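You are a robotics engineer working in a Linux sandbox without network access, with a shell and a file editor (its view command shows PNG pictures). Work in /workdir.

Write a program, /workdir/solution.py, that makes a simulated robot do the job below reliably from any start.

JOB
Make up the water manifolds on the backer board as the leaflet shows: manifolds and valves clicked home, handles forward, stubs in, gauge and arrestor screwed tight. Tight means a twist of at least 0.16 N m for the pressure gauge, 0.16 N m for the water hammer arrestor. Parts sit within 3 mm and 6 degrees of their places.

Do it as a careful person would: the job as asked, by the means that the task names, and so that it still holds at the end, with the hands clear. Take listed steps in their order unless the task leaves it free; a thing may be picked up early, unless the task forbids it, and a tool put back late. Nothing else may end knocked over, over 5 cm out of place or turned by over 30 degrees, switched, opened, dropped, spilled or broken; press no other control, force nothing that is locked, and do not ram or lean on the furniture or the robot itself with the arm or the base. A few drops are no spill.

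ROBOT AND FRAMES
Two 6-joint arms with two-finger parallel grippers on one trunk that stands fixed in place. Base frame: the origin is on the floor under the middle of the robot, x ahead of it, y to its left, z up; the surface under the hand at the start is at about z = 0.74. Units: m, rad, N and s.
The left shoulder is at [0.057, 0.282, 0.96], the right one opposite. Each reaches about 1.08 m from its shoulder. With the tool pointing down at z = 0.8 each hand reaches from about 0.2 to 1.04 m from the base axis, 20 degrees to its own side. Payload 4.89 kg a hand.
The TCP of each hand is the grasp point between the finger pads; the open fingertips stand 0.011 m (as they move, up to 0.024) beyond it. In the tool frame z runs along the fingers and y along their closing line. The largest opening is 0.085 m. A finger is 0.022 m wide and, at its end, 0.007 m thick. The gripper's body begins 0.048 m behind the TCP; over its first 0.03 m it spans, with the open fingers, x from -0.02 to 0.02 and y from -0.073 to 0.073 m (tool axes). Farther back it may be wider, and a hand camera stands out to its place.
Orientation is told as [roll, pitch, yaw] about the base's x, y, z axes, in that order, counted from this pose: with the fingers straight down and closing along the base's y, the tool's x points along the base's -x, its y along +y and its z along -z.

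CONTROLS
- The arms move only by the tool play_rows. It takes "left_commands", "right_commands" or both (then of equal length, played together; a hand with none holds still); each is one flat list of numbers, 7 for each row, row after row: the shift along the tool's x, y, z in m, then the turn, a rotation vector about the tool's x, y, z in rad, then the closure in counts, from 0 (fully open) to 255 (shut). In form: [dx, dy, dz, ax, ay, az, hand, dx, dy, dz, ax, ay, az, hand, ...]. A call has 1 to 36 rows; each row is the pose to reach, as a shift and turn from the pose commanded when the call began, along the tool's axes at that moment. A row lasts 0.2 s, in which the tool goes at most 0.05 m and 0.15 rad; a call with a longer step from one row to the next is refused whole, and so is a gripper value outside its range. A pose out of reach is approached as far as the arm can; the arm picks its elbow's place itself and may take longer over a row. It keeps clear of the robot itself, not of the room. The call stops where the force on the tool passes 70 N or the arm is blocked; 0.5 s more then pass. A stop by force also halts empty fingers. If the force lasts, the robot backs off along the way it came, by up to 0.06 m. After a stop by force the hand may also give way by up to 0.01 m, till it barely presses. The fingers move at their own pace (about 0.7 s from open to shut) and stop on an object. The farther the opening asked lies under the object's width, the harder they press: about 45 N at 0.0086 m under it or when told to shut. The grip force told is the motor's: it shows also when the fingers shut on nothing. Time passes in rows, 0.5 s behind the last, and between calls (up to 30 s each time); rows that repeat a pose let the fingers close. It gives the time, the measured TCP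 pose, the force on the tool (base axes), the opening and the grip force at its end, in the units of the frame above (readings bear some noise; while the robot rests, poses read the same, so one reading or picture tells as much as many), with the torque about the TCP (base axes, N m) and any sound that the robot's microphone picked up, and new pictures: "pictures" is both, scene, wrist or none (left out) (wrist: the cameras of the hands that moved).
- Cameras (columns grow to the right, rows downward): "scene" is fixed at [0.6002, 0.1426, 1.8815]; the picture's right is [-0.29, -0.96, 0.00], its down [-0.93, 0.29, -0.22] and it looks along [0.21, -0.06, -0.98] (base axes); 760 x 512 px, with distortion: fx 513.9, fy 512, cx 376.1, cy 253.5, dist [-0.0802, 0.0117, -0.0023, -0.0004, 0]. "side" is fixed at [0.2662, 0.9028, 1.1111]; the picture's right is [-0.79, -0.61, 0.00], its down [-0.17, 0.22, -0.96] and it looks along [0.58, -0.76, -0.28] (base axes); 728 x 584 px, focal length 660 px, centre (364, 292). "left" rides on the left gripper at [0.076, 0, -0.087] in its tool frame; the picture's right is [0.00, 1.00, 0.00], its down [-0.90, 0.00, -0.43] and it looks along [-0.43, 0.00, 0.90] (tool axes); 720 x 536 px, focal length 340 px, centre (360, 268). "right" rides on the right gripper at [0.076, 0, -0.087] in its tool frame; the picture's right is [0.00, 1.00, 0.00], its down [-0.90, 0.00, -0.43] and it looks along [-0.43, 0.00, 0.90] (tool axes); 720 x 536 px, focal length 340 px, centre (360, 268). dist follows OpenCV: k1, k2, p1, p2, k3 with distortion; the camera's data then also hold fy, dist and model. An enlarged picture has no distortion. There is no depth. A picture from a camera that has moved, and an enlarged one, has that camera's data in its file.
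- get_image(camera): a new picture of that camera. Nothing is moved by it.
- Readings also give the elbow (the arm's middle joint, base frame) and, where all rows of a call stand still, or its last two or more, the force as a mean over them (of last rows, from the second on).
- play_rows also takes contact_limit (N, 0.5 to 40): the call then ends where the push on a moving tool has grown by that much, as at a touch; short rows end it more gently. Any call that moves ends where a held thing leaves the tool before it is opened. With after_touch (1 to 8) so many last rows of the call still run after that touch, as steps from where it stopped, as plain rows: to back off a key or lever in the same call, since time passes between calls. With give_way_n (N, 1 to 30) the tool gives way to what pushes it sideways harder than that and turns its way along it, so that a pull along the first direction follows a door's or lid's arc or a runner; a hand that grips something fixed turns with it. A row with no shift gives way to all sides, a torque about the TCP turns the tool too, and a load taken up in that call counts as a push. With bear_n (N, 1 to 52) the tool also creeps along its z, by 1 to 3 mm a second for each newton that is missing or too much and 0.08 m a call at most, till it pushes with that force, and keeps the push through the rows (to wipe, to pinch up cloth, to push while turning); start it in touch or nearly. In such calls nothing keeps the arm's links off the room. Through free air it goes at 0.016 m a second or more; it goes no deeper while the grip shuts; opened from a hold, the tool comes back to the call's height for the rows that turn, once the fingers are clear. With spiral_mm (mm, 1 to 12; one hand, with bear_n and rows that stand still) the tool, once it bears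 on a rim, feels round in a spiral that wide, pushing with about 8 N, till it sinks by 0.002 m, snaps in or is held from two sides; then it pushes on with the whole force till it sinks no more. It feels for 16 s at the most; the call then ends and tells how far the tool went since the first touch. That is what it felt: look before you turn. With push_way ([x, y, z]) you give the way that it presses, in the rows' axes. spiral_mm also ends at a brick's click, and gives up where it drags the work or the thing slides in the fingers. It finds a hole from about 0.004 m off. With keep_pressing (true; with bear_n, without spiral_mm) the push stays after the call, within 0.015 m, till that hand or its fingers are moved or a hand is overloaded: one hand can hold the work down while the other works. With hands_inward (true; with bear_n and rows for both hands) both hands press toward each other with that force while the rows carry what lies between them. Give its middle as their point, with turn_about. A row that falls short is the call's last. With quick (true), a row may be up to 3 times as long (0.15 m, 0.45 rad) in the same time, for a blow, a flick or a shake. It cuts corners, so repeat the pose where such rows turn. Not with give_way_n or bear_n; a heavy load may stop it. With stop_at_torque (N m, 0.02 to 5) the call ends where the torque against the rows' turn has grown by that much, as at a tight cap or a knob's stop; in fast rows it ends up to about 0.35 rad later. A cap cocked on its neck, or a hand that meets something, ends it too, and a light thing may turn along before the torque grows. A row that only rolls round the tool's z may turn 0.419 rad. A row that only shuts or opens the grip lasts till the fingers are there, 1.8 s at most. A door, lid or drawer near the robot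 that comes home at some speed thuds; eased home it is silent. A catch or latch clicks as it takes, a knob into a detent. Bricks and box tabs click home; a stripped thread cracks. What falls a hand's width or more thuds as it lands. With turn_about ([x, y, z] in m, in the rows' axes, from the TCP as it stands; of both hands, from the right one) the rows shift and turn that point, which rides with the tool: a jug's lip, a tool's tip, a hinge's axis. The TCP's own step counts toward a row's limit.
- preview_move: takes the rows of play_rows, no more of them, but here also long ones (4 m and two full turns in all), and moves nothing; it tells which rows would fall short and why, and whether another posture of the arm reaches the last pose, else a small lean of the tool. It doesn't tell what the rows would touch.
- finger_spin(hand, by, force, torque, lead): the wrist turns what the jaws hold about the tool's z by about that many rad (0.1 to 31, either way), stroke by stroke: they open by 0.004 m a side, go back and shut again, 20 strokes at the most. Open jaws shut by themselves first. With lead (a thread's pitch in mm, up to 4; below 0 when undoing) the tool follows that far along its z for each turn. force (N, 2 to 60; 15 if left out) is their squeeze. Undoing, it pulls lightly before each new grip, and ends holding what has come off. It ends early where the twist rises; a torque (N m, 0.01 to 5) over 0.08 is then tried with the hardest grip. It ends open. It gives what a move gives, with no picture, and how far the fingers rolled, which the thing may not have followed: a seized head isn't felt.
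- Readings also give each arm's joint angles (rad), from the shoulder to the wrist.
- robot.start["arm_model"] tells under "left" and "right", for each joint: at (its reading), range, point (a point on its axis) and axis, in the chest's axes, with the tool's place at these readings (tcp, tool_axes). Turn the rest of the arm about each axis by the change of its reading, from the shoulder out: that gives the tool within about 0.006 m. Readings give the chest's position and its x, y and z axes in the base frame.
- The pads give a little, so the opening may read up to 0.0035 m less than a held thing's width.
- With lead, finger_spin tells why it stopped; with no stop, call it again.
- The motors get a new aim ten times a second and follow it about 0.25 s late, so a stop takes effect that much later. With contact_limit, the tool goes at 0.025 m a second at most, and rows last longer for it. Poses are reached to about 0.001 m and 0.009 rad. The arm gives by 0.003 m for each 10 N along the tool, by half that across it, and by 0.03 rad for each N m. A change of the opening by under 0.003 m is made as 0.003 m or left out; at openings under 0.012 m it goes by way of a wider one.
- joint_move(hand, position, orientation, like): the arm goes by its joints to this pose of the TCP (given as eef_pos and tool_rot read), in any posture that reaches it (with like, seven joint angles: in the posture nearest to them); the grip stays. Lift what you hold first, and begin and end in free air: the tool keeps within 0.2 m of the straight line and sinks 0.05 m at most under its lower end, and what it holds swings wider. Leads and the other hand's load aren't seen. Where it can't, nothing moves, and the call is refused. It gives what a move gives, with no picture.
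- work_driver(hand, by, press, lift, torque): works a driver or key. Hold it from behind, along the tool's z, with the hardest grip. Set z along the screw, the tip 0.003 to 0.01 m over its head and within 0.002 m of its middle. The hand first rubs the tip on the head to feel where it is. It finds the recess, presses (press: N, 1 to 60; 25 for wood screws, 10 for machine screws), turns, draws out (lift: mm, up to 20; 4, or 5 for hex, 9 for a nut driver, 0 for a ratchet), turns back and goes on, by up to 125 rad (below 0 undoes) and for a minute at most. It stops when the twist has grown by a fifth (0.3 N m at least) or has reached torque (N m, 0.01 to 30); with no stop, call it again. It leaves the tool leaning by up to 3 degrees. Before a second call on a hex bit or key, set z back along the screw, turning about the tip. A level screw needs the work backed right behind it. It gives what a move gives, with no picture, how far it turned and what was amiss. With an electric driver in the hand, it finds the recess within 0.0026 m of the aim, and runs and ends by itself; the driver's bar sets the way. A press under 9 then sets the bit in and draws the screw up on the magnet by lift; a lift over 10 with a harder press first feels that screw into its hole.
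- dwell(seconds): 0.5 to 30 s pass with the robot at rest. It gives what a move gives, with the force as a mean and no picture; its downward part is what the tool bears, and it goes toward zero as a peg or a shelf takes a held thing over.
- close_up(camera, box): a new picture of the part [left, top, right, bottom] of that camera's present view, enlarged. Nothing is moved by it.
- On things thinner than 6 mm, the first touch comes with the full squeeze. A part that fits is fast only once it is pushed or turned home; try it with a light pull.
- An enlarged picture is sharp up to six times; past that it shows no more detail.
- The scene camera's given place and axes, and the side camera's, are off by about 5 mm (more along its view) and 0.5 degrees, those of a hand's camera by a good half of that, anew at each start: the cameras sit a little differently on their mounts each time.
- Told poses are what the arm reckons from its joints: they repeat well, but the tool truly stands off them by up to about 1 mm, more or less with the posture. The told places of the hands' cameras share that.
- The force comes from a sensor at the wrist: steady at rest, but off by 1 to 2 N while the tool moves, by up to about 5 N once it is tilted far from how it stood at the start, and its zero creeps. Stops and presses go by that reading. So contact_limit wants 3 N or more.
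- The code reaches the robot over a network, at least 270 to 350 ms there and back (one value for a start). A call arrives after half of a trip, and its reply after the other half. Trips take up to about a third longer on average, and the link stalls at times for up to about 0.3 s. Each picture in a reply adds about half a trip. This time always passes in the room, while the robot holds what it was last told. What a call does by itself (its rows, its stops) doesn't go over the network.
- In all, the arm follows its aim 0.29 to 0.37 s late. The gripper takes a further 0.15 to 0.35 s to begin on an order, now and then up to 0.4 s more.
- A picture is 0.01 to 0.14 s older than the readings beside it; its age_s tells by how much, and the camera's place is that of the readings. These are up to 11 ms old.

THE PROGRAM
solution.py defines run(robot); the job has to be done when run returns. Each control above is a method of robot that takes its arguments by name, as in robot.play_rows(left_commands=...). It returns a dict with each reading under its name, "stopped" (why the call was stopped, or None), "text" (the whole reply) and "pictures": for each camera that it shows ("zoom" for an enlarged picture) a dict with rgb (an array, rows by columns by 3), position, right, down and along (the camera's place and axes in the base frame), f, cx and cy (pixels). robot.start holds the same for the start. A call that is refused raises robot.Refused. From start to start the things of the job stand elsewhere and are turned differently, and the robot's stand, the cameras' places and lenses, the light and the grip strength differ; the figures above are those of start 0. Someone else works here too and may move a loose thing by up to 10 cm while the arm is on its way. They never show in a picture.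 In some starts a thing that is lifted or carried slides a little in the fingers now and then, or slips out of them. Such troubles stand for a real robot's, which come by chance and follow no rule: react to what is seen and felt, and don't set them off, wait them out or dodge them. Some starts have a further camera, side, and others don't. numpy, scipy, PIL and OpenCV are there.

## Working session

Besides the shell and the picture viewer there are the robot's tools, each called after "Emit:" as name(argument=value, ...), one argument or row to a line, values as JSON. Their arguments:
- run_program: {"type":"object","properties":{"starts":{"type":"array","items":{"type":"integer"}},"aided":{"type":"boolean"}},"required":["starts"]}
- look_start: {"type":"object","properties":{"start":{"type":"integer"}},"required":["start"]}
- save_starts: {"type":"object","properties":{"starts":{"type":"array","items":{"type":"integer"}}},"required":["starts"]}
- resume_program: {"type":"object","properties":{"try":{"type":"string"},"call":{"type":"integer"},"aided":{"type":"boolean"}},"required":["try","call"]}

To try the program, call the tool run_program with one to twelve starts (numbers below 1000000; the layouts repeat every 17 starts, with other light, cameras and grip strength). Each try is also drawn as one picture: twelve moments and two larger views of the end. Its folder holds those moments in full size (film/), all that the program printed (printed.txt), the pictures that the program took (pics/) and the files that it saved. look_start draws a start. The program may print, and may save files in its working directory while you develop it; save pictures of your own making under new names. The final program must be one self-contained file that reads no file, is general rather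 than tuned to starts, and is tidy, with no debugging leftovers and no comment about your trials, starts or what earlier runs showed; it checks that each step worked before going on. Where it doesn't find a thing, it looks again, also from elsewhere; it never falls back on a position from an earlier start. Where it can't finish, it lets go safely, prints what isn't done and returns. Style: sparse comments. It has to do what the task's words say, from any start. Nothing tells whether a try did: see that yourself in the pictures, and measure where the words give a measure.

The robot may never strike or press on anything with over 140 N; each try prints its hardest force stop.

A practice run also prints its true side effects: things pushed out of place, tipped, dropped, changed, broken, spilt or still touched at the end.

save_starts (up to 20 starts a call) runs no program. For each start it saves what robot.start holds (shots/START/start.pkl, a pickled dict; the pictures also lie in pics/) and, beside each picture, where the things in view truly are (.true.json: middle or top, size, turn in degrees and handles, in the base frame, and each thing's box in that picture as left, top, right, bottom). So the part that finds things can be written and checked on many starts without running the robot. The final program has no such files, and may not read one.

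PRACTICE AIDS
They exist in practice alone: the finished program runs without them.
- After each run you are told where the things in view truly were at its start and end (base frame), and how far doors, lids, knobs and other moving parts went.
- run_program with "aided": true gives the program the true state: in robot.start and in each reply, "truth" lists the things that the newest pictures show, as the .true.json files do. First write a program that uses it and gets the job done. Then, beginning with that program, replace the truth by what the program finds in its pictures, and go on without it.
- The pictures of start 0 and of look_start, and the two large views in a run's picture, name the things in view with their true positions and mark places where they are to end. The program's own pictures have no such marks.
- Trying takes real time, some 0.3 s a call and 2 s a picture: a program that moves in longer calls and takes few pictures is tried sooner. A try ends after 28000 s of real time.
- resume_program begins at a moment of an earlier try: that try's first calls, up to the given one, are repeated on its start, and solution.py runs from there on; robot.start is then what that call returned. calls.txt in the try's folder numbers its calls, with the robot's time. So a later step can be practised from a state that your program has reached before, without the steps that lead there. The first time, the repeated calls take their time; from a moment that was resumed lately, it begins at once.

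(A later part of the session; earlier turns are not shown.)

```bash
cd /workdir; cat src/h_plan* src/i_hands*
```

```text
# ---------------------------------------------------------------- choosing how to move a part

HOVER, LIFT, STRAIGHT = 65 * MM, 45 * MM, 30 * MM
PLAY, TIGHT_PLAY = 7 * MM, 3.5 * MM
MOST_LEAN = 62 * DEG
SEAT_LEAN = {'manifold': 32 * DEG, 'valve': 32 * DEG, 'stub': 47 * DEG, 'screw': 1 * DEG}
LEG, FAIR = 1.5, 4.8
Move = collections.namedtuple('Move', 'cost arm tool width target final')


@functools.cache
def grips(kind):
    """Tool poses in the part's frame that keep the hand clear of the rest of it, with widths, costs and firmness."""
    shape, found = kind.shape, []
    for hold in kind.holds:
        most = 180 if kind.sort == 'screw' else 90
        roll, tilt, depth = (a.ravel() for a in np.meshgrid(
            np.arange(hold.rolls) * 2 * np.pi / hold.rolls, np.arange(-most, most + 1, 15) * DEG,
            np.array([10, 7.5, 5.5, 3, 1]) * MM))
        width = hold.width * MM
        tools = (shift(np.array(hold.at) * MM) @ hold.frame @ turn(EZ, roll) @ turn(EY, tilt) @ DOWN
                 @ shift(np.outer(depth - fingertip(width), EZ)))
        cover = depth * abs(np.sin(tilt)) + 8.5 * MM * abs(np.cos(tilt))
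        good = (cover > 2.9 * MM) & ((depth > 2 * MM) | (width < 0.02))
        for opening in (width + 4 * MM, width + 2 * PLAY):
            for points, least in zip(gripper_points(round(opening / MM)), (1 * MM, 4 * MM)):
                for k in np.flatnonzero(good):
                    at = apply(tools[k], points)
                    at = at[(abs(at - shape.middle) < np.ptp(shape.corners, axis=0) / 2 + least).all(1)]
                    good[k] = (shape.distance(at) > least).all()
        cost = hold.cost + (10 * MM - depth) * 60 + 1.5 * (cover < 5.4 * MM) + (depth < 5 * MM) * (width > 0.02)
        if kind.sort == 'valve':
            cost += 0.5 * ramp(-tools[:, 1, 0], 0.5, -0.3)
        found.append((tools[good], np.full(good.sum(), width), cost[good], np.full(good.sum(), hold.firm)))
    return [np.concatenate(column) for column in zip(*found)]


def lean_cost(tools):
    slope = lean(tools @ DOWN)
    return np.where(slope < MOST_LEAN, slope + slope ** 2, np.inf)


def entry_room(tools, opening, terrain):
    """Clearance of the open hand on its way in."""
    return np.min([hand_room(tools @ shift(-back * HOVER * EZ), opening, terrain) for back in (0, 0.25, 0.5, 1)], axis=0)


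def roomy(tool, width, terrain):
    """How wide the jaws may open round something of this width."""
    fits = entry_room(tool[None], width + 2 * PLAY, terrain)[0] > 0.5 * MM
    return width + 2 * (PLAY if fits else TIGHT_PLAY)


def strain(arm, tools, widths, terrain):
    """What it costs to take or leave a part at these tool poses; infinite where it cannot be done."""
    cost, widths = lean_cost(tools), np.broadcast_to(widths, len(tools))
    for back, up in ((0, 0), (HOVER, 0), (0, STRAIGHT)):
        k = np.flatnonzero(cost < np.inf)
        if len(k):
            poses = shift(up * EZ) @ tools[k] @ shift(-back * EZ)
            room, reachable = arm_room(arm, poses, terrain)
            far = np.where(arm.joints(arm.leaned(poses, 8 * DEG))[1], 0.7, np.inf) if back else np.inf
            cost[k] += np.where(room > 0, 0.5 * ramp(room, 0.02, 0), np.inf) + np.where(reachable, 0, far)
    for width in np.unique(widths):
        for measure, play, lack in ((hand_room, 0, np.inf), (entry_room, TIGHT_PLAY, np.inf), (entry_room, PLAY, 1.5)):
            k = np.flatnonzero((cost < np.inf) & (widths == width))
            if len(k):
                room = measure(tools[k], width + 2 * play, terrain)
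                cost[k] += np.where(room > 0.5 * MM, 0.2 * ramp(room, 5 * MM, 0), lack)
    q = arm.joints(tools)[0]
    slack = np.minimum(q - JOINT_LOW, JOINT_HIGH - q)
    return cost + 0.6 * ramp(slack, 0.45, 0).sum(-1) + 0.05 * abs(q[..., 5])


class Planner:
    """Finds a way to a seat: in one move, or by putting the part on the bench and gripping it anew."""

    def __init__(self, bench, part, seat, without=None):
        self.bench, self.part, self.kind = bench, part, part.kind
        self.terrain = bench.terrain(part, without)
        self.seats = seat @ turn(EZ, np.arange(24 if part.kind.round else 1) * 15 * DEG)
        if part.kind.sort == 'stub':
            self.seats = np.concatenate([self.seats, self.seats @ DOWN])
        self.known = {}
        tools, _, _, firm = grips(self.kind)
        steep = firm & (lean(seat @ tools @ DOWN) < SEAT_LEAN[self.kind.sort])
        self.finishers = [arm for arm in bench.arms if (self.takes(arm, seat)[steep] < np.inf).any()]

    def takes(self, arm, T):
        key = arm.name, T.tobytes()
            tools, widths, costs, _ = grips(self.kind)
            tools = T @ tools
            costs = costs + strain(arm, tools, widths, self.terrain)
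            for move in self.bench.failures:
                alike = (tools[:, :3, :3] * move.tool[:3, :3]).sum((1, 2)) > 2.7
                costs += 2 * (alike & (norm(tools[:, :3, 3] - move.tool[:3, 3], axis=1) < 0.03) & (move.arm is arm))
            self.known[key] = costs

    def takers(self, T):
        return [arm for arm in self.bench.arms if self.takes(arm, T).min() < np.inf]

    def move(self, source, targets, final=False):
        tools, widths, _, firm = grips(self.kind)
        moves = []
        for arm in self.bench.arms:
            take = np.where(firm | (not final), self.takes(arm, source), np.inf)
            target, k = (a.ravel() for a in np.meshgrid(np.arange(len(targets)), np.flatnonzero(take < np.inf)))
            ends = targets[target] @ tools[k]
            order = np.argsort(take[k] + lean_cost(ends))
            order = order[lean(ends[order] @ DOWN) < (SEAT_LEAN[self.kind.sort] if final else MOST_LEAN)]
            order = order[arm.joints(ends[order])[1]] if len(order) else order
            for n in range(0, min(len(order), 1200), 300):
                chunk = order[n:n + 300]
                cost = take[k[chunk]] + strain(arm, ends[chunk], widths[k[chunk]], self.terrain)
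                if cost.min() < np.inf:
                    best = chunk[cost.argmin()]
                    moves.append(Move(cost.min(), arm, source @ tools[k[best]], widths[k[best]],
                                      targets[target[best]], final))
                    break
        return min(moves, key=lambda move: move.cost, default=None)

    def stands(self, rest, near, arms, away=0.0):
        """Batches of poses on the ten free spots that are handiest for these arms and for those that can finish."""
        bench, terrain, shape = self.bench, self.terrain, self.part.shape
        spots = grid(np.arange(bench.front + 0.07, 1.0, 0.02), np.arange(bench.right + 0.08, bench.left - 0.08, 0.02),
                     bench.top).reshape(-1, 3)
        space = terrain.height(ndimage.distance_transform_edt(terrain.fine < bench.top + 5 * MM) * terrain.CELL, spots)
        for spot in bench.bad_spots:
            space = np.minimum(space, norm((spots - spot)[:, :2], axis=1) - 0.04)
        stretch = sum(np.min([abs(norm((spots - arm.base)[:, :2], axis=1) - 0.66) for arm in group], axis=0).clip(0.1)
                      for group in (arms, self.finishers or arms))
        edge = np.min([spots[:, 0] - bench.front, spots[:, 1] - bench.right, bench.left - spots[:, 1]], axis=0)
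        cost = (1.2 * ramp(space, 0.1, 0.03) + ramp(edge, 0.17, 0.05) + 8 * stretch
                + norm(spots - near, axis=1) + norm(spots - self.seats[0, :3, 3], axis=1))
        cost[(space < 0.035) | (norm(spots - near, axis=1) < away)] = np.inf
        outline, count = np.vstack([shape.corners, shape.skin[:200]]), 0
        while cost.min() < np.inf and count < 10:
            spot = spots[cost.argmin()]
            cost[norm(spots - spot, axis=1) < 0.07] = np.inf
            poses = shift(spot) @ turn(EZ, np.arange(24) * 15 * DEG) @ rest
            points = apply(poses, outline)
            free = (terrain.height(terrain.ample, points) < bench.top + 0.02) & (points[..., 0] > bench.front + 0.02)
            if free.all(1).any():
                count += 1
                yield poses[free.all(1)]

    def stopovers(self, source):
        """The attitudes in which the part may be put down on its way, the present one last."""
        kind = self.kind
        others = [kind.rests[-1] @ DOWN] * (kind.sort == 'valve') + [LYING] * (kind is self.bench.kinds['gauge'])
        return kind.rests + [kind.rested(T) for T in (*others, source)]

    def plan(self, source, legs):
        """The first move of a good way with so many legs, with the cost of the whole way."""
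        arms = self.takers(source)
        if not (arms and self.finishers):
            return None
        if legs == 1:
            return self.move(source, self.seats, True)
        best = None
        for rest in self.stopovers(source) if legs > 2 else self.kind.rests[:1]:
            tries = 0
            for poses in self.stands(rest, source[:3, 3], arms):
                for _ in range(3):
                    move = self.move(source, poses) if len(poses) else None
                    if move is None:
                        break
                    onward = self.plan(move.target, legs - 1)
                    if onward and (best is None or move.cost + onward.cost + LEG < best.cost):
                        best = move._replace(cost=move.cost + onward.cost + LEG)
                    if best and best.cost < FAIR * (legs - 1) + LEG:
                        return best
                    tries += 3 if best else 1
                    poses = poses[[gap(T, move.target)[1] > 40 * DEG for T in poses]]
                if tries > 24 // legs ** 2 + 3:
                    break
        return best

    def aside(self):
        """A move that takes the part well away from where it is."""
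        arms = self.takers(self.part.T)
        for rest in self.stopovers(self.part.T) * bool(arms):
            for poses in self.stands(rest, self.part.middle, arms, 0.15):
                move = self.move(self.part.T, poses)
                if move:
                    return move
        return None

    def hindered(self, shifts):
        """Whether the part is in something else after each of these shifts."""
        points = apply(self.part.T, self.part.shape.skin[:200]) + np.vstack([np.zeros(3), shifts])[:, None]
        depth = np.full(points.shape[:2], np.inf)
        for shape, T in self.bench.bodies(self.part):
            local = apply(inv(T), points)
            near = (abs(local - shape.middle) < np.ptp(shape.corners, axis=0) / 2).all(-1)
            depth[near] = np.minimum(depth[near], shape.distance(local[near]))
        return ((depth[1:] < -2.5 * MM) & (depth[0] > -1 * MM)).any(1)

    def covered(self):
        return self.hindered(np.outer(np.arange(8, 100, 8) * MM, EZ)).any()

    def push(self):
        """A stroke of the shut fingertips that takes the part into the open: the arm, its tool pose, the shift."""
        bench, terrain, part = self.bench, self.terrain, self.part
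        skin, strokes = apply(part.T, part.shape.skin[:400]), []
        for way in apply(turn(EZ, np.arctan2(*part.T[1::-1, 2]) + np.arange(24) * 15 * DEG), EX):
            shifts = np.outer(np.arange(1, 25) * 10 * MM, way)
            ends = part.middle + shifts
            free = np.cumprod(~self.hindered(shifts) & (ends[:, 0] > bench.front + 0.05) & (ends[:, 0] < 1.0))
            gains = (terrain.height(terrain.wide, skin) - terrain.height(terrain.wide, skin + shifts[:, None])).mean(1)
            outlook = (free * (gains - 0.25 * norm(shifts, axis=1))).max()
            for k in (0, 1, 3, 7):
                if free[k] and all(norm(ends[k] - place) > 15 * MM for place in part.pushed_from):
                    taken = bool(self.takers(shift(shifts[k]) @ part.T))
                    strokes.append((taken + outlook + 0.2 * gains[k] + 0.1 * norm(shifts[k]), shifts[k]))
        heading, tilt, cant = (a.ravel() * DEG for a in np.meshgrid(range(0, 360, 15), range(-45, 46, 15), (0, -20, 20)))
        postures = (shift(np.outer(8.5 * MM * (abs(np.sin(tilt)) + abs(np.sin(cant))), EZ)) @ turn(EZ, heading)
                    @ turn(EY, tilt) @ turn(EX, cant) @ DOWN @ shift(-fingertip(SHUT) * EZ))
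        with_part = bench.terrain()
        for _, stroke in sorted(strokes, key=lambda pair: -pair[0]):
            way, across = unit(stroke), np.cross(EZ, unit(stroke))
            for aside, up in itertools.product(np.array([0, -6, 6, -14, 14, -26, 26]) * MM, np.array([5, 12, 22]) * MM):
                tip = np.r_[part.middle[:2], skin[:, 2].min() + up] + aside * across
                met = skin[(abs((skin - tip) @ across) < 8 * MM) & (skin[:, 2] > tip[2] + 3 * MM)]
                if len(met) < 15:
                    continue
                tools = shift(tip + (((met - tip) @ way).min() - 17 * MM) * way) @ postures
                path = stroke + 7 * MM * way
                for share in np.linspace(0, 1, 6):
                    tools = tools[hand_room(shift(share * path) @ tools, 4 * MM, terrain) > 0.5 * MM]
                for arm in bench.arms * bool(len(tools)):
                    cost = strain(arm, tools, SHUT, with_part) + strain(arm, shift(path) @ tools, SHUT, terrain)
                    if cost.min() < np.inf:
                        return arm, tools[cost.argmin()], path
        return None

    def put_down(self, arm):
        """A free spot for the part as it now sits in the hand."""
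        T = arm.tool @ arm.in_hand
        for rest in (*(rest @ twin for rest in self.kind.rests for twin in self.kind.twins), self.kind.rested(T)):
            for poses in self.stands(rest, T[:3, 3], [arm]):
                if self.kind.round:
                    poses = (poses[:, None] @ turn(EZ, np.arange(12) * 30 * DEG)).reshape(-1, 4, 4)
                cost = strain(arm, poses @ inv(arm.in_hand), arm.width, self.terrain)
                if cost.min() < np.inf:
                    return poses[cost.argmin()]
        raise Setback(f'there is no place to put the {self.part.name} down')


# ---------------------------------------------------------------- handling parts

class Hands(Lookout):
    def sight(self, arm, part):
        """Corrects a loose part's pose from a close look, searching round about if need be."""
        kind, others = part.kind, self.bodies(part)
        view = self.hand_view(arm, apply(part.T, part.shape.corners))
        T, sure = kind.relocate(part.T, [view], RESTING, others, part.handled is None)
        if sure < SURE + 0.1:
            tilted = kind.relocate(T if sure > FOUND else part.T, [view], ANYHOW, others, True)
            tilted = self.settled(part.shape, *tilted, view, others)
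            T, sure = tilted if tilted[1] > sure + 0.06 else (T, sure)
        log('sight', part.name, sure, (apply(T, part.shape.middle) - part.middle) * 1e3, gap(kind.nearest(T, part.T), part.T)[1] / DEG, view=view, body=(part.shape, T))
        if sure < SURE:
            view = self.hand_view(arm, [part.middle], 0.15)
            for found in self.find_parts(kind, 1, view, self.area_round(part.middle, 0.15), True, self.things(part)):
                T, sure = found if found[1] > sure + 0.05 else (T, sure)
            log(' wide', sure, (apply(T, part.shape.middle) - part.middle) * 1e3, view=view, body=(part.shape, T))
        if sure < FOUND:
            raise Lost(part)
        part.seen_at(T)

    def examine(self, kind):
        """Takes a close look at all loose parts of a kind."""
        for part in self.loose():
            if part.kind is kind and part.T is not None:
                arm = self.arms[int(part.middle[1] < 0)]
                self.go_and_look(arm, part.middle, 0.2, 0, 20 * DEG)
                self.sight(arm, part)

    def look_in_hand(self, arm, also=()):
        """Finds how the part sits in the fingers; gives the view."""
        part, kind = arm.held, arm.held.kind
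        view = self.hand_view(arm, [*apply(arm.tool @ arm.in_hand, part.shape.corners), *also])
        expected = arm.tool @ arm.in_hand
        T, sure = kind.relocate(expected, [view], ANYHOW)
        if sure < SURE:
            slides = shift(grid(*[np.arange(-20, 21, 4) * MM] * 2, 0).reshape(-1, 3)[:, [0, 2, 1]])
            swings = about(15 * MM * EZ, turn(EY, np.arange(-75, 76, 7.5) * DEG))
            poses = (arm.tool @ slides[:, None] @ swings @ arm.in_hand).reshape(-1, 4, 4)
            scores = StuffMap(view, expected[:3, 3]).score(part.shape, poses)
            for k in np.argsort(-scores)[:40:10]:
                other = kind.refine(poses[k], [view], ANYHOW)
                T, sure = other if other[1] > sure + 0.03 else (T, sure)
        log('in hand', part.name, sure, arm.tool[:3, :3].T @ (apply(T, part.shape.middle) - apply(expected, part.shape.middle)) * 1e3, arm.tool[:3, :3].T @ rotvec(kind.nearest(T, expected) @ inv(expected)) / DEG, view=view, body=(part.shape, T))
        if sure < FOUND:
            raise Setback(f'the {part.name} cannot be made out in the hand')
        arm.in_hand = inv(arm.tool) @ (T if kind.sort == 'screw' else kind.nearest(T, expected))
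        view.blockers.append((part.shape, T))
        return view

    def reach_in(self, arm, part, tool):
        """Brings the open jaws from the hover pose round the part."""
        arm.glide(tool @ shift(-0.7 * HOVER * EZ))
        if arm.glide(tool, contact_limit=6):
            if gap(arm.tool, tool)[0] > 5 * MM:
                self.withdraw(arm)
                raise Lost(part, 'has something in the way')
            arm.play([arm.tool @ shift(-1.5 * MM * EZ)] * 2)

    def take(self, part, move):
        """Picks the part up; gives False if the look at it calls for another plan."""
        arm, before, terrain = move.arm, part.T, self.terrain(part)
        self.travel(arm, move.tool @ shift(-HOVER * EZ), roomy(move.tool, move.width, terrain))
        self.sight(arm, part)
        tool = (part.kind.nearest(part.T, before) if part.kind.round else part.T) @ inv(before) @ move.tool
        far, turned = gap(tool, move.tool)
        if far > 15 * MM or turned > 10 * DEG or hand_room(tool[None], arm.opening, terrain)[0] < -1 * MM:
            return False
        self.reach_in(arm, part, tool)
        opening = arm.opening
        arm.grip(SHUT)
        log('grip', arm.width * 1e3, arm.force)
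        if not -4 * MM < arm.width - move.width < 2.5 * MM:
            arm.grip(max(opening, arm.width + 2 * TIGHT_PLAY))
            self.withdraw(arm)
            raise Lost(part, 'was not between the fingers')
        arm.held, arm.in_hand = part, inv(arm.tool) @ part.T
        arm.glide(shift(LIFT * EZ) @ arm.tool, 0.5)
        return True

    def nudge(self, part, arm, tool, path):
        """Pushes a part along with the shut fingertips."""
        self.travel(arm, tool @ shift(-HOVER * EZ), SHUT)
        self.reach_in(arm, part, tool)
        part.pushed_from.append(part.middle)
        arm.glide(shift(path) @ arm.tool, contact_limit=5)
        part.left_at(shift((arm.tool - tool)[:3, 3] * [1, 1, 0] - 7 * MM * unit(path)) @ part.T)
        log('drag', path * 1e3, (arm.tool - tool)[:3, 3] * 1e3)
        arm.glide(shift(-3 * MM * unit(path)) @ arm.tool)
        self.withdraw(arm)

    def aimed(self, arm, target, height):
        """The tool pose that holds the part so high over the target."""
        return shift(height * EZ) @ arm.held.kind.nearest(target, arm.tool @ arm.in_hand) @ inv(arm.in_hand)

    def aim(self, arm, target, height):
        """Brings the part over the target, provided that the hand has room all the way down."""
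        tools = np.array([self.aimed(arm, target, h) for h in np.linspace(0, min(height, STRAIGHT), 3)])
        terrain = self.terrain()
        room, reachable = arm_room(arm, tools, terrain)
        if min(room.min() + 0.015, hand_room(tools, arm.width, terrain).min() + 2 * MM) < 0 or not reachable.all():
            raise Setback(f'the {arm.held.name} sits badly in the hand')
        arm.glide(self.aimed(arm, target, height), 0.4)

    def withdraw(self, arm):
        arm.glide(arm.tool @ shift(-HOVER * EZ), 0.5)

    def release(self, arm, width):
        part, arm.held = arm.held, None
        part.left_at(arm.tool @ arm.in_hand)
        arm.grip(roomy(arm.tool, width, self.terrain(part)))
        self.withdraw(arm)

    def stand(self, arm, target, seen=True):
        """Sets the held part down on the bench."""
        part = arm.held
        self.travel(arm, shift(30 * MM * EZ) @ target @ inv(arm.in_hand))
        if seen:
            self.look_in_hand(arm)
            self.aim(arm, target, 12 * MM)
        idle, height = arm.force, (arm.tool @ arm.in_hand)[2, 3] - target[2, 3]
        arm.creep(-(height + 6 * MM) * EZ)
        height = (arm.tool @ arm.in_hand)[2, 3] - target[2, 3]
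        log('stand', height * 1e3, arm.force - idle)
        if seen and height > 6 * MM:
            self.bad_spots.append(target[:3, 3])
            arm.glide(shift(30 * MM * EZ) @ arm.tool, 0.5)
            raise Setback(f'something lies where the {part.name} was to stand')
        self.release(arm, arm.width)
        part.seen_at(target)
        self.sight(arm, part)
```

```bash
cd /workdir; cat src/j_job*; cat exp/dev.py exp/full.py; cat tools/rep.sh tools/ed.py tools/rec.py tools/env.py
```

```text
# ---------------------------------------------------------------- the job

ENGAGED = {'manifold': 14 * MM, 'screw': 12 * MM, 'valve': 21 * MM, 'stub': 21 * MM}
CLICKING = ('manifold', 'valve')
TIGHT, PITCH = 0.26, 1.8


class Fitter(Hands):
    popped = 0

    def next_move(self, seat):
        """The next move towards filling the seat, and the part to be moved; that may be one in the way."""
        goal = self.board.T @ seat.place
        parts = [part for part in self.loose() if part.kind is seat.kind and part.T is not None]
        planners = [planner for planner in (Planner(self, part, goal) for part in parts) if not planner.covered()]
        moves = []
        for legs, good in ((1, FAIR + LEG), (2, 2 * FAIR + LEG), (3, np.inf)):
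            for planner in planners:
                moves += [(move, planner.part) for move in [planner.plan(planner.part.T, legs)] if move]
            if any(move.cost < good for move, _ in moves):
                return min(moves, key=lambda pair: pair[0].cost)
        for planner in planners:
            move = planner.aside() if planner.finishers else None
            if move:
                return move, planner.part
        for part in [planner.part for planner in planners]:
            others = [other for other in self.loose() if other is not part and other.T is not None]
            others.sort(key=lambda other: norm(other.middle - [part.middle, goal[:3, 3]], axis=1).min())
            for other in others[:3]:
                planner = Planner(self, part, goal, other)
                if any(planner.plan(part.T, legs) for legs in (1, 2, 3)):
                    move = Planner(self, other, goal).aside()
                    if move:
                        return move, other
        return None

    def locate_seat(self, seat, view):
        """The seat's pose, from how the thing that it is on appears in this view."""
        host = seat.host.part if seat.host else self.board
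        T, sure = host.kind.relocate(host.T, [view], ON_BOARD, self.bodies(host))
        log('host', host.name, sure, (apply(T, host.shape.middle) - host.middle) * 1e3, rotvec(T @ inv(host.T)) / DEG, view=view, body=(host.shape, T))
        if sure < FOUND:
            raise Lost(self.board)
        if host is self.board:
            self.move_board(T)
        goal = self.board.T @ seat.place
        goal[:2, 3] = (T @ inv(host.T) @ goal)[:2, 3]
        return goal

    def proud(self, arm, goal):
        """How high the held part still is over its seat."""
        return arm.tool[2, 3] - self.aimed(arm, goal, 0)[2, 3]

    def enter(self, arm, seat):
        """Lines the held part up by sight and lets it in as far as it goes with a light push."""
        sort, depth = seat.kind.sort, ENGAGED[seat.kind.sort]
        rim = depth - (2.5 if sort == 'screw' else 6) * MM
        for _ in range(3):
            self.check_board(arm)
            for height in (16 * MM, 7 * MM):
                view = self.look_in_hand(arm, [(self.board.T @ seat.place)[:3, 3] - 0.05 * EZ])
                goal = self.locate_seat(seat, view)
                self.aim(arm, goal, depth + height)
            idle = arm.force
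            log('over', (arm.tool - self.aimed(arm, goal, 0))[:3, 3] * 1e3)
            arm.creep(-(self.proud(arm, goal) + 4 * MM) * EZ)
            arm.bear(8 if sort == 'screw' else 14)
            log('entered', (arm.tool - self.aimed(arm, goal, 0))[:3, 3] * 1e3, arm.force - idle)
            if rim < self.proud(arm, goal) < depth + 5 * MM:
                arm.unload(idle)
                arm.bear(10, 3, spiral_mm=4)
                log('spiral', (arm.tool - self.aimed(arm, goal, 0))[:3, 3] * 1e3, arm.force - idle)
            if self.proud(arm, goal) < rim:
                return goal, idle
            arm.unload(idle)
            arm.glide(self.aimed(arm, goal, LIFT), 0.4)
        raise Setback(f'the {seat.kind.name} does not go in')

    def comes_off(self, arm):
        """Tries the held part with a light pull, and lifts it clear if it follows."""
        if arm.creep(12 * MM * EZ, 6):
            arm.glide(shift(-1.5 * MM * EZ) @ arm.tool)
            return False
        arm.glide(shift(LIFT * EZ) @ arm.tool, 0.3)
        return True

    def screw_down(self, arm, goal):
        """Turns the held part until it is tight. One that binds too early is taken off again."""
        wanted, rolled = self.proud(arm, goal) / (PITCH * MM) * 2 * np.pi, 0
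        for _ in range(2):
            stopped = arm.call(self.robot.finger_spin, hand=arm.name, by=16, force=25, torque=TIGHT, lead=PITCH)
            rolled += arm.reply['fingers rolled']
            if stopped:
                break
        log('screwed', wanted, rolled, stopped, arm.heard)
        if stopped and rolled < wanted - 2.5 * np.pi:
            arm.call(self.robot.finger_spin, hand=arm.name, by=-rolled - 4, force=40, lead=-PITCH)
            arm.grip(SHUT)
            if self.comes_off(arm):
                raise Setback(f'the {arm.held.name} bound on its thread')
        return 'twist' in str(stopped)

    def click_in(self, arm, goal, idle):
        """Pushes the held part home as hard as the grip allows. A valve that meets no catch is upside down."""
        if arm.held.kind.sort == 'valve' and 'snap' not in arm.heard and self.proud(arm, goal) < 3.3 * MM:
            arm.bear(24)
            arm.unload(idle)
            if 'snap' not in arm.heard and self.comes_off(arm):
                arm.in_hand = arm.in_hand @ DOWN
                raise Setback(f'the {arm.held.name} was upside down')
        for force in (24, 31):
            if 'snap' not in arm.heard:
                arm.bear(force)
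                log('bear', force, (arm.tool - self.aimed(arm, goal, 0))[:3, 3] * 1e3, arm.force - idle)
        arm.unload(idle)
        return 'snap' in arm.heard

    def press_home(self, arm, part):
        """Presses with the fingertips on a part, or on what stands on it; tells whether it clicked."""
        point = part.middle
        if part.kind.sort == 'manifold':
            point = apply(part.T, (LENGTH[part.kind.stuff] / 2 - 5) * MM * EX)
        stack = [other for other in self.mounted() if norm((other.middle - point)[:2]) < 0.01]
        top = max(stack + [part], key=lambda other: other.middle[2])
        point[2], opening = apply(top.T, top.shape.corners)[:, 2].max(), 13 * MM * (top.kind.sort == 'valve')
        heading, tilt = (a.ravel() for a in np.meshgrid(np.arange(24) * 15 * DEG, np.arange(-30, 31, 10) * DEG))
        tips = np.outer(np.sign(tilt), -8.5 * MM * EX) + fingertip(opening) * EZ
        tools = shift(point + 10 * MM * EZ) @ turn(EZ, heading) @ turn(EY, tilt) @ DOWN @ shift(-tips)
        cost = strain(arm, tools, opening, self.terrain(top)) + abs(tilt)
        if cost.min() == np.inf:
            return False
        self.travel(arm, shift(15 * MM * EZ) @ tools[cost.argmin()], opening)
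        arm.play([arm.tool] * 2)
        idle, arm.heard = arm.force, ''
        arm.creep(-30 * MM * EZ)
        for _ in range(11):
            if 'snap' not in arm.heard and arm.force[2] - idle[2] < 48:
                arm.play(shift(np.outer([1, 2, 3, 3], -0.9 * MM * EZ)) @ arm.tool)
                log('press', (arm.tool - tools[cost.argmin()])[:3, 3] * 1e3, arm.force - idle)
        arm.unload(idle)
        self.withdraw(arm)
        return 'snap' in arm.heard

    def inspect(self, arm, part):
        """How a mounted part sits: its pose, and its distance and turn from its place."""
        views = []
        for again in (False, True):
            if again:
                self.go_and_look(arm, part.middle, 0.2, 45 * DEG, 45 * DEG)
                if not self.check_board(arm):
                    raise Lost(self.board)
            views.append(self.hand_view(arm, apply(part.T, part.shape.corners), 0.025))
            T, sure = part.kind.relocate(part.T, views, ANYHOW, self.bodies(part), again)
            T = part.kind.nearest(T, part.T)
            off, turned = norm(apply(T, part.shape.middle) - part.middle), gap(T, part.T)[1]
            log('SEATED', part.name, sure, (apply(T, part.shape.middle) - part.middle) * 1e3, rotvec(T @ inv(part.T)) / DEG, view=views[-1], body=(part.shape, T))
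            if sure > LIKELY and off < 3.5 * MM and turned < 4 * DEG:
                break
        return T, (off if sure > FOUND else np.inf), turned

    def set_handle(self, arm, part, T):
        """Turns a seated valve, seen at T, until its handle faces forward."""
        tools, widths, costs, firm = grips(part.kind)
        terrain = self.terrain(part)
        costs = costs[firm] + sum(strain(arm, U @ tools[firm], widths[firm], terrain) for U in (T, part.T))
        if costs.min() < np.inf:
            hold = T @ tools[firm][costs.argmin()]
            self.travel(arm, hold @ shift(-HOVER * EZ), roomy(hold, 26 * MM, terrain))
            self.reach_in(arm, part, hold)
            opening = arm.opening
            arm.grip(SHUT)
            arm.glide(about(T[:3, 3], turn(EZ, rotvec(part.T @ inv(T))[2])) @ arm.tool, 0.1)
            arm.grip(opening)
            self.withdraw(arm)

    def confirm(self, arm, seat):
        """Checks a mounted part and sets right what can be. One that is loose is to be mounted anew."""
        part, sort = seat.part, seat.kind.sort
        T, off, turned = self.inspect(arm, part)
        if sort in CLICKING and off < 10 * MM and (not seat.fast or self.popped > 0):
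            clicked = self.press_home(arm, part)
            self.popped -= clicked and seat.fast
            seat.fast |= clicked
            T, off, turned = self.inspect(arm, part)
        for _ in range(3):
            if seat.fast and sort == 'valve' and off < 5 * MM and abs(rotvec(T @ inv(part.T))[2]) > 3 * DEG:
                self.set_handle(arm, part, T)
                T, off, turned = self.inspect(arm, part)
        seat.done = seat.fast and off < 5 * MM and turned < 6 * DEG
        if not seat.done and (sort == 'stub' or not seat.fast):
            seat.part = part.place = None
            raise Lost(part, 'does not sit right')
        if not seat.done:
            raise Stuck(f'the {part.name} is fast but does not sit right')

    def mount(self, arm, seat, target):
        part, sort, width = arm.held, seat.kind.sort, arm.width
        self.travel(arm, shift(LIFT * EZ) @ target @ inv(arm.in_hand))
        arm.heard = ''
        goal, idle = self.enter(arm, seat)
        if sort in CLICKING:
            seat.fast = self.click_in(arm, goal, idle)
        else:
            arm.unload(idle)
            seat.fast = sort == 'stub' or self.screw_down(arm, goal)
        self.release(arm, width)
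        seat.part, part.place = part, inv(self.board.T) @ goal
        self.move_board(self.board.T)
        self.confirm(arm, seat)

    def work_free(self, seat):
        """Pushes a part for this seat that cannot be taken where it lies."""
        for part in self.loose():
            if part.kind is seat.kind and part.T is not None:
                stroke = Planner(self, part, self.board.T @ seat.place).push()
                if stroke:
                    self.nudge(part, *stroke)
                    return self.examine(seat.kind)
        raise Stuck(f'no {seat.kind.name} is found that the hands can take')

    def advance(self, seat):
        """One step towards having the seat filled and checked."""
        if seat.part:
            arm = self.arms[int(seat.part.middle[1] < 0)]
            self.go_and_look(arm, seat.part.middle, 0.2, 0, 15 * DEG)
            return self.confirm(arm, seat)
        self.cramped = False
        choice = self.next_move(seat)
        if choice is None:
            self.examine(seat.kind)
            self.cramped = True
            choice = self.next_move(seat)
        if choice is None:
            return self.work_free(seat)
        move, part = choice
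        log('move', part.name, move.arm.name, move.cost, lean(move.tool @ DOWN) / DEG, part.middle * 1e3, 'final' if move.final else move.target[:3, 3] * 1e3)
        try:
            if not self.take(part, move):
                return
            if move.final:
                self.mount(move.arm, seat, move.target)
            else:
                self.stand(move.arm, move.target)
        except Setback:
            self.failures.append(move)
            raise

    def empty_hands(self):
        for arm in self.arms:
            if arm.held:
                try:
                    self.stand(arm, Planner(self, arm.held, arm.tool @ arm.in_hand).put_down(arm), seen=False)
                except Blocked:
                    self.back_out(arm)
                    raise

    def doubt(self, sorts, near=None):
        """Has mounted parts checked again."""
        for seat in self.seats:
            if seat.part and seat.kind.sort in sorts:
                seat.done &= near is not None and norm((seat.part.middle - near)[:2]) > 0.1

    def next_seat(self):
        pops = sum(arm.pops for arm in self.arms)
        if pops:
            self.popped += pops
            self.doubt(CLICKING)
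            for arm in self.arms:
                arm.pops = 0
        return next((seat for seat in self.seats
                     if not seat.done and seat.patience > 0 and (seat.host is None or seat.host.part)), None)

    def work(self):
        lost, unsure = set(), True
        while seat := self.next_seat():
            seat.patience -= 1
            try:
                if unsure:
                    self.empty_hands()
                    self.survey(lost)
                    lost, unsure = set(), False
                self.advance(seat)
            except (Setback, ValueError, IndexError) as setback:
                log('SETBACK', setback)
                unsure, seat.patience = True, seat.patience - 10 * isinstance(setback, Stuck)
                if isinstance(setback, Lost):
                    lost.add(setback.thing)
                    self.doubt(('valve', 'stub'), setback.place)

    def finish(self):
        for _ in range(5):
            try:
                self.empty_hands()
                for arm in self.arms:
                    self.park(arm)
                break
            except (Setback, ValueError, IndexError) as setback:
                print(f'While clearing the hands: {setback}.')


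def run(robot):
    fitter = Fitter(robot)
    try:
        fitter.work()
    finally:
        fitter.finish()
        undone = [seat.kind.name for seat in fitter.seats if not seat.done]
        print('Not done: ' + ', '.join(undone) if undone else 'Done.')


import pickle, traceback
np.set_printoptions(precision=2,suppress=True,linewidth=200)
_n=[0]
def _f(x):
    if isinstance(x,(float,np.floating)): return f'{x:.4g}'
    if isinstance(x,tuple): return '('+' '.join(_f(y) for y in x)+')'
    return str(x)
def log(*a,view=None,body=None,bodies=()):
    tag=''
    if view is not None:
        _n[0]+=1; tag=f'[{_n[0]}]'; _recs[_n[0]]=view.rec
        im=np.clip(view.levels[0],0,255).astype(np.uint8).copy()
        bl,view.blockers=view.blockers,view.blockers[:1]
        for shape,T in ([body] if body else [])+list(bodies):
            at=outline(shape,T,view,(),700)[0]
            for u,v in view.project(at).round().astype(int): cv2.circle(im,(int(u),int(v)),1,(0,255,0),-1)
        view.blockers=bl
        cv2.imwrite(f'v{_n[0]:03d}.jpg',im[...,::-1],[1,80])
    print(f'{_clock():.0f}',*[_f(x) for x in a],tag,flush=True)
_arms=[]
_init=Arm.__init__
def _i(s,*a): _init(s,*a); _arms.append(s)
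Arm.__init__=_i
def _clock(): return max([a.reply.get('time_s',0) for a in _arms] or [0])

class Counter:
    def __init__(s,r,n=0): s.r,s.n,s.start,s.Refused=r,n,r.start,r.Refused
    def __getattr__(s,k):
        f=getattr(s.r,k)
        def g(**kw):
            s.n+=1
            try: out=f(**kw)
            except s.Refused as e: print('REFUSED',k,str(e)[:200]); raise
            odd=[l[:150] for l in out['text'].split('\n') if l and not l.startswith(('left_','right_','chest','time_s','left j','right j','pictures','zoom','stops so far','hardest press')) and 'as much as was asked' not in l] if k!='close_up' else []
            if odd: print('   >',k,odd,flush=True)
            return out
        return g
_recs={}; _keys=[]
def _state(b):
    things=(b.board,b.leaflet,b.block,*b.parts); ix=lambda t:None if t is None else things.index(t)
    return dict(things=[(t.T,t.place,t.handled) for t in things],seats=[(ix(s.part),s.fast,s.done) for s in b.seats],
      arms=[dict(mount=a.mount,tool=a.tool,width=a.width,opening=a.opening,held=ix(a.held),in_hand=a.in_hand,camera_places=[a.told_camera]) for a in b.arms],
      bench={k:getattr(b,k) for k in('front','right','left','scene_mount','cramped')}|{'tints':dict(b.tints)})
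def _wrap():
    enlarge,hand,scene=Lookout.enlarge,Lookout.hand_view,Lookout.scene_view
    def e(s,*a):
        p=enlarge(s,*a); _keys.append((p['cx'],p['cy'],p['f'],*p['position'],float(p['rgb'][::9,::9].sum()))); return p
    def h(s,arm,*a):
        v=hand(s,arm,*a); v.rec=dict(_state(s),arm=arm.name,keys=_keys[-1:],tint=v.tint); return v
    def c(s):
        v=scene(s); v.rec=dict(_state(s),arm=None,keys=_keys[-9:],tint=v.tint); return v
    Lookout.enlarge,Lookout.hand_view,Lookout.scene_view=e,h,c
_wrap()


_run=run
def run(robot):
    try:
        _run(Counter(robot))
    except Exception:
        traceback.print_exc(file=__import__('sys').stdout)
    pickle.dump(_recs,open('rec.pkl','wb'))
    print(' '*2200+'.')
#!/bin/sh
# rep.sh run : only the notable lines
for d in /workdir/runs/$1_*; do echo "== $d"; python - $d <<'P'
import sys,re
n=0
for l in open(sys.argv[1]+'/printed.txt'):
    l=l.rstrip(); w=l.split()
    if not w: continue
    if re.match(r'\d+ move',l): n+=1; last=l; continue
    if re.match(r'\d+ (host|over|grip|entered|stand|bear|spot|calibrate|in hand|sight|SEATED)',l):
        m=re.match(r'\d+ (host|in hand|sight|SEATED) [a-z ]+ ([\d.]+) \[([^\]]*)\] ?\[?([^\[\]]*)',l)
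        if not m: continue
        d=max(abs(float(x)) for x in m[3].split()); a=max(abs(float(x)) for x in m[4].split())
        if float(m[2])>.7 and d<(6 if m[1]=='sight' else 3) and a<(3 if m[1]=='SEATED' else 6): continue
    if re.match(r'\d+ press',l) or 'held thing left' in l or not l.strip(' .'): continue
    if 'heard: snap' in l and 'stopped' not in l or 'finger_spin' in l: continue
    print(l[:190])
print(n,'moves')
P
done
class F:
    def __init__(s,n):
        import glob; s.p=glob.glob(f'/workdir/src/{n}_*.py')[0] if len(n)==1 else '/workdir/'+n; s.s=open(s.p).read()
    def __call__(s,a,b):
        assert s.s.count(a)>=1,('missing',a); assert s.s.count(a)==1,('many',a); s.s=s.s.replace(a,b); open(s.p,'w').write(s.s); return s
    def cut(s,a,b,new):
        i=s.s.index(a); j=s.s.index(b,i+1) if b else len(s.s); s.s=s.s[:i]+new+s.s[j:]; open(s.p,'w').write(s.s); return s
# rebuilds views of a dev run from its overlays
import re,os
from util import load
_small={}
def picfor(run,n):
    sm=lambda f:cv2.resize(cv2.imread(f),(36,27),interpolation=cv2.INTER_AREA).astype(float)
    if run not in _small:
        fs=sorted(glob.glob(f'{run}/pics/*zoom.png')); _small[run]=fs,np.array([sm(f) for f in fs])
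    fs,S=_small[run]; return fs[abs(S-sm(f'{run}/v{n:03d}.jpg')).mean((1,2,3)).argmin()]
def mounts(run):
    out={}
    for l in open(run+'/printed.txt'):
        m=re.match(r'\d+ calibrate (\w+) \[.*?\] \[(.*?)\] \[(.*?)\]',l)
        if m: out[m[1]]=shift(np.array(m[2].split(),float)*MM)@spin(np.array(m[3].split(),float)*DEG)
    return out
def viewfor(run,n,arm,tintn,width=42):
    s=int(run.split('start')[1]); a=Arm(Replay(start(0)),arm); M=mounts(run)[arm]
    v=View(load(picfor(run,n)),None,M)
    v.tint=bench_tint([View(load(f),None,M) for f in sorted(glob.glob(f'{run}/pics/*zoom.png'))[tintn:tintn+5]],.74,[])
    v.blockers=[(gripper_shape(width),v.told@inv(a.told_camera))]; return v
_index={}
def recorded(run,n,cls=None):
    """the fitter and the view as they were at overlay n of a dev run"""
    import json
    if run not in _index:
        fs=sorted(glob.glob(f'{run}/pics/*zoom.png')); J=[json.load(open(f[:-4]+'.json')) for f in fs]
        _index[run]=fs,np.array([[j['cx'],j['cy'],j['f'],*j['position']] for j in J]),pickle.load(open(run+'/rec.pkl','rb'))
    fs,K,recs=_index[run]; r=recs[n]; pics=[]
    for key in r['keys']:
        d=(abs(K-key[:6])*[1,1,1,1e3,1e3,1e3]).max(1); c=[load(fs[i]) for i in np.flatnonzero(d<d.min()+.3)]
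        pics.append(min(c,key=lambda p:abs(p['rgb'][::9,::9].sum()-key[6])))
    st=start(0); st['pictures']=dict(st['pictures']); b=(cls or Fitter)(Replay(st,pics)); things=(b.board,b.leaflet,b.block,*b.parts)
    for t,(T,p,h) in zip(things,r['things']): t.T,t.place,t.handled=T,p,h
    for s,(p,f,d) in zip(b.seats,r['seats']): s.part,s.fast,s.done=None if p is None else things[p],f,d
    for a,d in zip(b.arms,r['arms']):
        vars(a).update(d); a.held=None if d['held'] is None else things[d['held']]
        b.robot.state[a.name+'_eef_pos']=a.tool[:3,3]; b.robot.state[a.name+'_tool_rot']=Rotation.from_matrix((a.tool@DOWN)[:3,:3]).as_euler('xyz'); b.robot.state[a.name+'_width']=a.width
    vars(b).update(r['bench'])
    if r['arm']:
        arm=b.arms[r['arm']=='right']; v=View(pics[0],r['tint'],arm.mount); v.blockers=[(gripper_shape(round(arm.width/MM)),arm.tool)]
    else:
        arm=None; st['pictures']['scene']=dict(st['pictures']['scene'],**{k:pics[0][k] for k in('position','right','down','along')}); v=b.scene_view()
    b.robot.pics=pics*3
    return b,arm,v
import sys,pickle,time,glob; sys.path.insert(0,'/workdir/tools')
from truth import *
for f in sorted(glob.glob('/workdir/src/[a-j]_*.py'))+['/workdir/tools/dbg.py','/workdir/tools/fake.py']: exec(compile(open(f).read(),f,'exec'))
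def log(*a,**k): pass
```

```bash
cd /workdir; sh tools/rep.sh 022 2>&1 | cut -c1-170 | head -150; ls runs | tail -30; df -h . | tail -1
```

```text
== /workdir/runs/022_start35
7 survey [] [] [1]
114 SETBACK the cold manifold slipped out
119 survey ['cold manifold'] [] [3]
140 SETBACK the cold manifold has something in the way
144 survey ['cold manifold'] [] [5]
213 in hand cold manifold 0.894 [-13.23   0.01   6.32] [ -0.01 -39.89  -0.91] [10]
249 host assembly 0.9634 [-7.12  1.3   0.25] [0.06 0.   0.72] [13]
331 SETBACK the hot manifold slipped out
336 survey ['hot manifold'] [] [21]
   > play_rows ['the left tool went since the first touch: [0.0009, -0.0002, -0.0064]', 'stopped in row 3 (left hand): it sank and bears again, or is held from two sides;
567 spiral [ 0.75 -0.07  4.05] [-0.41 -0.26  7.04]
667 screwed 19.73 20.4 the twist at the wrist rose to the torque asked for
722 SETBACK the pressure gauge slipped out
726 survey ['pressure gauge'] [] [52]
867 screwed 19.42 18.68 the twist at the wrist rose to the torque asked for
962 SEATED cold valve 0.8651 [ 0.29 -0.03  4.89] [ 0.11  0.77 -0.18] [69]
966 SEATED cold valve 0.9017 [-0.45  0.57  5.7 ] [-0.02  0.59 -0.34] [71]
1018 SETBACK the cold valve slipped out
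1022 survey ['cold valve'] [] [74]
1039 sight cold valve 0.9402 [-2.57  1.19  2.18] 12.07 [75]
1237 sight cold valve 0.9364 [-0.02 -2.53  1.85] 14.93 [98]
1288 in hand cold valve 0.817 [-1.05 -0.56  4.99] [ 0.54 -3.84  0.1 ] [104]
1473 SEATED hot valve 0.8597 [ 0.13 -0.24  4.72] [ 0.04 -0.06 -0.05] [128]
1478 SEATED hot valve 0.8981 [-0.07  0.23  5.2 ] [ 0.25 -0.42  0.28] [130]
Done.
36 moves
== /workdir/runs/022_start36
6 survey [] ['hot stub'] [1]
89 sweep [ 0.6  -0.28] [] [2]
   > play_rows ['the left tool went since the first touch: [0.0004, -0.001, -0.0064]', 'stopped in row 3 (left hand): it sank and bears again, or is held from two sides; 
320 spiral [-0.11 -0.96  4.18] [-1.21  0.45  7.15]
421 screwed 21.22 20.45 the twist at the wrist rose to the torque asked for
449 in hand pressure gauge 0.5841 [ 0.61  0.43 -0.31] [ 0.08  0.32 -0.  ] [32]
453 in hand pressure gauge 0.6473 [ 9.81  0.89 15.88] [ 0.95 54.21  0.02] [34]
453 host cold manifold 0 [0. 0. 0.] [0. 0. 0.] [35]
453 SETBACK the backer board is not where it was
473 sight pressure gauge 0.2371 [ 1.32  3.99 -0.41] 0.4202 [36]
473  wide 0.5322 [12.28 36.26  2.21] [37]
487 survey ['backer board', 'pressure gauge'] [] [38]
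683 screwed 19.28 18.66 the twist at the wrist rose to the torque asked for
712 SETBACK the cold valve slipped out
717 survey ['cold valve'] [] [50]
1100 sight hot valve 0.9521 [1.08 0.88 0.28] 10.66 [93]
1150 SEATED hot valve 0.925 [0.69 0.24 4.86] [0.21 0.31 0.07] [100]
1154 SEATED hot valve 0.9494 [0.03 1.03 5.17] [0.21 0.36 0.08] [102]
Done.
27 moves
== /workdir/runs/022_start39
6 survey [] ['hot stub', 'hot stub'] [1]
85 sweep [ 0.67 -0.33] [] [2]
166 in hand hot manifold 0.7784 [0.38 1.13 3.2 ] [ 0.44  3.47 -0.67] [11]
432 screwed 14.58 18.78 the twist at the wrist rose to the torque asked for
569 screwed 19.66 18.43 the twist at the wrist rose to the torque asked for
630 SETBACK the cold valve slipped out
635 survey ['cold valve'] [] [44]
970 in hand hot valve 0.9014 [-1.59  0.45  1.11] [ 7.31 -0.03  4.44] [83]
1026 SEATED hot valve 0.9018 [0.33 0.18 4.76] [0.31 0.51 0.23] [91]
1031 SEATED hot valve 0.8978 [-0.86  1.08  5.4 ] [0.28 0.44 0.37] [93]
Done.
26 moves
== /workdir/runs/022_start40
6 survey [] [] [1]
118 in hand cold manifold 0.8099 [-2.63 -0.    7.95] [ 0.04 -1.2  -0.03] [4]
210 in hand hot manifold 0.9153 [13.68  0.89  6.88] [ 0.47 39.14  0.48] [13]
306 in hand water hammer arrestor 0.6028 [-1.34 -0.04  1.  ] [0.13 0.38 0.13] [23]
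   > play_rows ['the left tool went since the first touch: [0.0012, -0.0015, -0.0066]', 'stopped in row 3 (left hand): it sank and bears again, or is held from two sides;
356 spiral [ 1.07 -0.81  3.95] [-0.6   1.47  6.52]
454 screwed 20.09 20.75 the twist at the wrist rose to the torque asked for
   > play_rows ['the right tool went since the first touch: [-0.0001, -0.0002, -0.0002]', 'heard: pop', 'stopped in row 3 (right hand): it sank and bears again, or is hel
536 spiral [-0.27 -0.61  5.15] [-0.52 -0.34  7.77]
636 screwed 26.36 20.47 the twist at the wrist rose to the torque asked for popsnap
866 SETBACK the cold valve slipped out
871 survey ['cold valve'] [] [58]
1027 SETBACK the cold valve slipped out
1032 survey ['cold valve'] [] [71]
1383 SETBACK the hot valve slipped out
1388 survey ['hot valve'] [] [103]
1402 sight hot valve 0.8629 [-6.06 -0.1  -0.27] 0.4287 [104]
1431 sight hot valve 0.8774 [-0.2  -0.16  2.4 ] 10.38 [107]
1482 host hot manifold 0.6837 [ 0.36  0.83 -0.02] [ 0.   -0.01 -1.31] [114]
1508 SEATED hot valve 0.7982 [-0.53 -0.63  5.07] [-0.02 -0.39  0.03] [117]
1515 SEATED hot valve 0.8994 [-0.4   0.37  5.15] [ 0.05 -0.52  0.05] [119]
Done.
30 moves
== /workdir/runs/022_start41
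7 survey [] ['hot stub'] [1]
86 sweep [ 0.65 -0.42] [] [2]
121 in hand cold manifold 0.8934 [3.93 0.51 3.68] [ 0.86  0.71 -0.05] [5]
149 SEATED cold manifold 0.8749 [-0.76 -1.37 -3.07] [-1.01  0.83  0.09] [9]
   > play_rows ['the left tool went since the first touch: [0.0007, -0.0014, -0.0064]', 'stopped in row 3 (left hand): it sank and bears again, or is held from two sides;
358 spiral [ 0.37 -1.33  4.33] [-0.78  0.39  7.66]
457 screwed 22.78 20.63 the twist at the wrist rose to the torque asked for
596 screwed 20.46 18.57 the twist at the wrist rose to the torque asked for
1112 in hand hot valve 0.9066 [-1.1   0.34  1.42] [7.99 0.13 4.34] [97]
   > play_rows ['the right tool went since the first touch: [-0.0025, -0.0008, -0.0208]', 'stopped in row 3 (right hand): it sank and bears again, or is held from two sid
1366 spiral [-2.83 -0.04  1.56] [-0.36  0.17  6.86]
Done.
27 moves
== /workdir/runs/022_start42
6 survey [] ['cold manifold'] [1]
100 sweep [0.82 0.07] [] [2]
131 in hand cold manifold 0.885 [-0.54  0.03  7.68] [ 0.39 -0.58  0.29] [5]
385 SETBACK the water hammer arrestor slipped out
390 survey ['water hammer arrestor'] [] [28]
528 screwed 14.29 18.48 the twist at the wrist rose to the torque asked for
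556 in hand pressure gauge 0.5857 [ 0.71 -0.05 -0.24] [0.04 0.27 0.  ] [38]
560 in hand pressure gauge 0.5798 [-0.    0.01  0.  ] [-0.02  0.03  0.  ] [40]
670 screwed 19.58 18.41 the twist at the wrist rose to the torque asked for
917 in hand cold valve 0.7072 [-0.96 -0.13  4.84] [-0.35 -1.25 -1.7 ] [68]
921 host cold manifold 0.6239 [ 1.89 -0.49  0.02] [-0.   -0.01  0.12] [71]
1034 sight hot valve 0.8879 [-2.6  -1.69  1.4 ] 11.98 [83]
   > play_rows ['the right tool went since the first touch: [-0.0005, -0.0002, -0.0006]']
1324 spiral [-0.42 -0.65 -0.97] [ 1.26 -0.07  7.55]
   > play_rows ['the right tool went since the first touch: [0.0004, 0.0003, -0.0003]']
1386 spiral [ 0.36  0.83 17.99] [-0.39 -0.81  7.43]
1394 in hand cold stub 0.8215 [-4.01  0.21  9.44] [-0.19  5.54  0.07] [131]
Done.
26 moves
== /workdir/runs/022_start44
6 survey [] [] [1]
137 SEATED cold manifold 0.8018 [-0.1   0.39 -4.99] [2.3  0.   0.55] [8]
433 screwed 14.03 18.61 the twist at the wrist rose to the torque asked for
574 screwed 19.63 18.59 the twist at the wrist rose to the torque asked for
791 in hand cold valve 0.6727 [ 0.36  0.02 -0.59] [ 0.64  0.   -0.08] [60]
982 in hand hot valve 0.8582 [-0.99  1.05  1.28] [7.38 0.11 4.04] [80]
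Done.
24 moves
== /workdir/runs/022_start45
7 survey [] [] [1]
   > play_rows ['heard: pop']
484 screwed 13.21 18.73 the twist at the wrist rose to the torque asked for popsnap
703 screwed 19.11 18.73 the twist at the wrist rose to the torque asked for
1141 sight cold valve 0.8703 [-0.61 -3.79  2.31] 13.91 [85]
1289 SETBACK something lies where the hot valve was to stand
1302 sight hot valve 0.916 [2.22 0.08 0.95] 6.903 [99]
1307 survey [] [] [100]
1335 in hand hot valve 0.9048 [-2.8   0.12  4.56] [ 0.21 -1.37  0.03] [103]
1437 sight hot valve 0.932 [0.64 1.09 0.29] 16.08 [111]
Done.
28 moves
016_start10
016_start11
016_start14
016_start15
016_start16
016_start2
016_start4
016_start6
016_start7
016_start9
017_start5
018_start2
018_start9
019_start17
019_start20
019_start26
019_start29
020_start9
021_start34
021_start37
021_start38
021_start43
022_start35
022_start36
022_start39
022_start40
022_start41
022_start42
022_start44
022_start45
/dev/vda        252G  3.9G   78G   5% /
```

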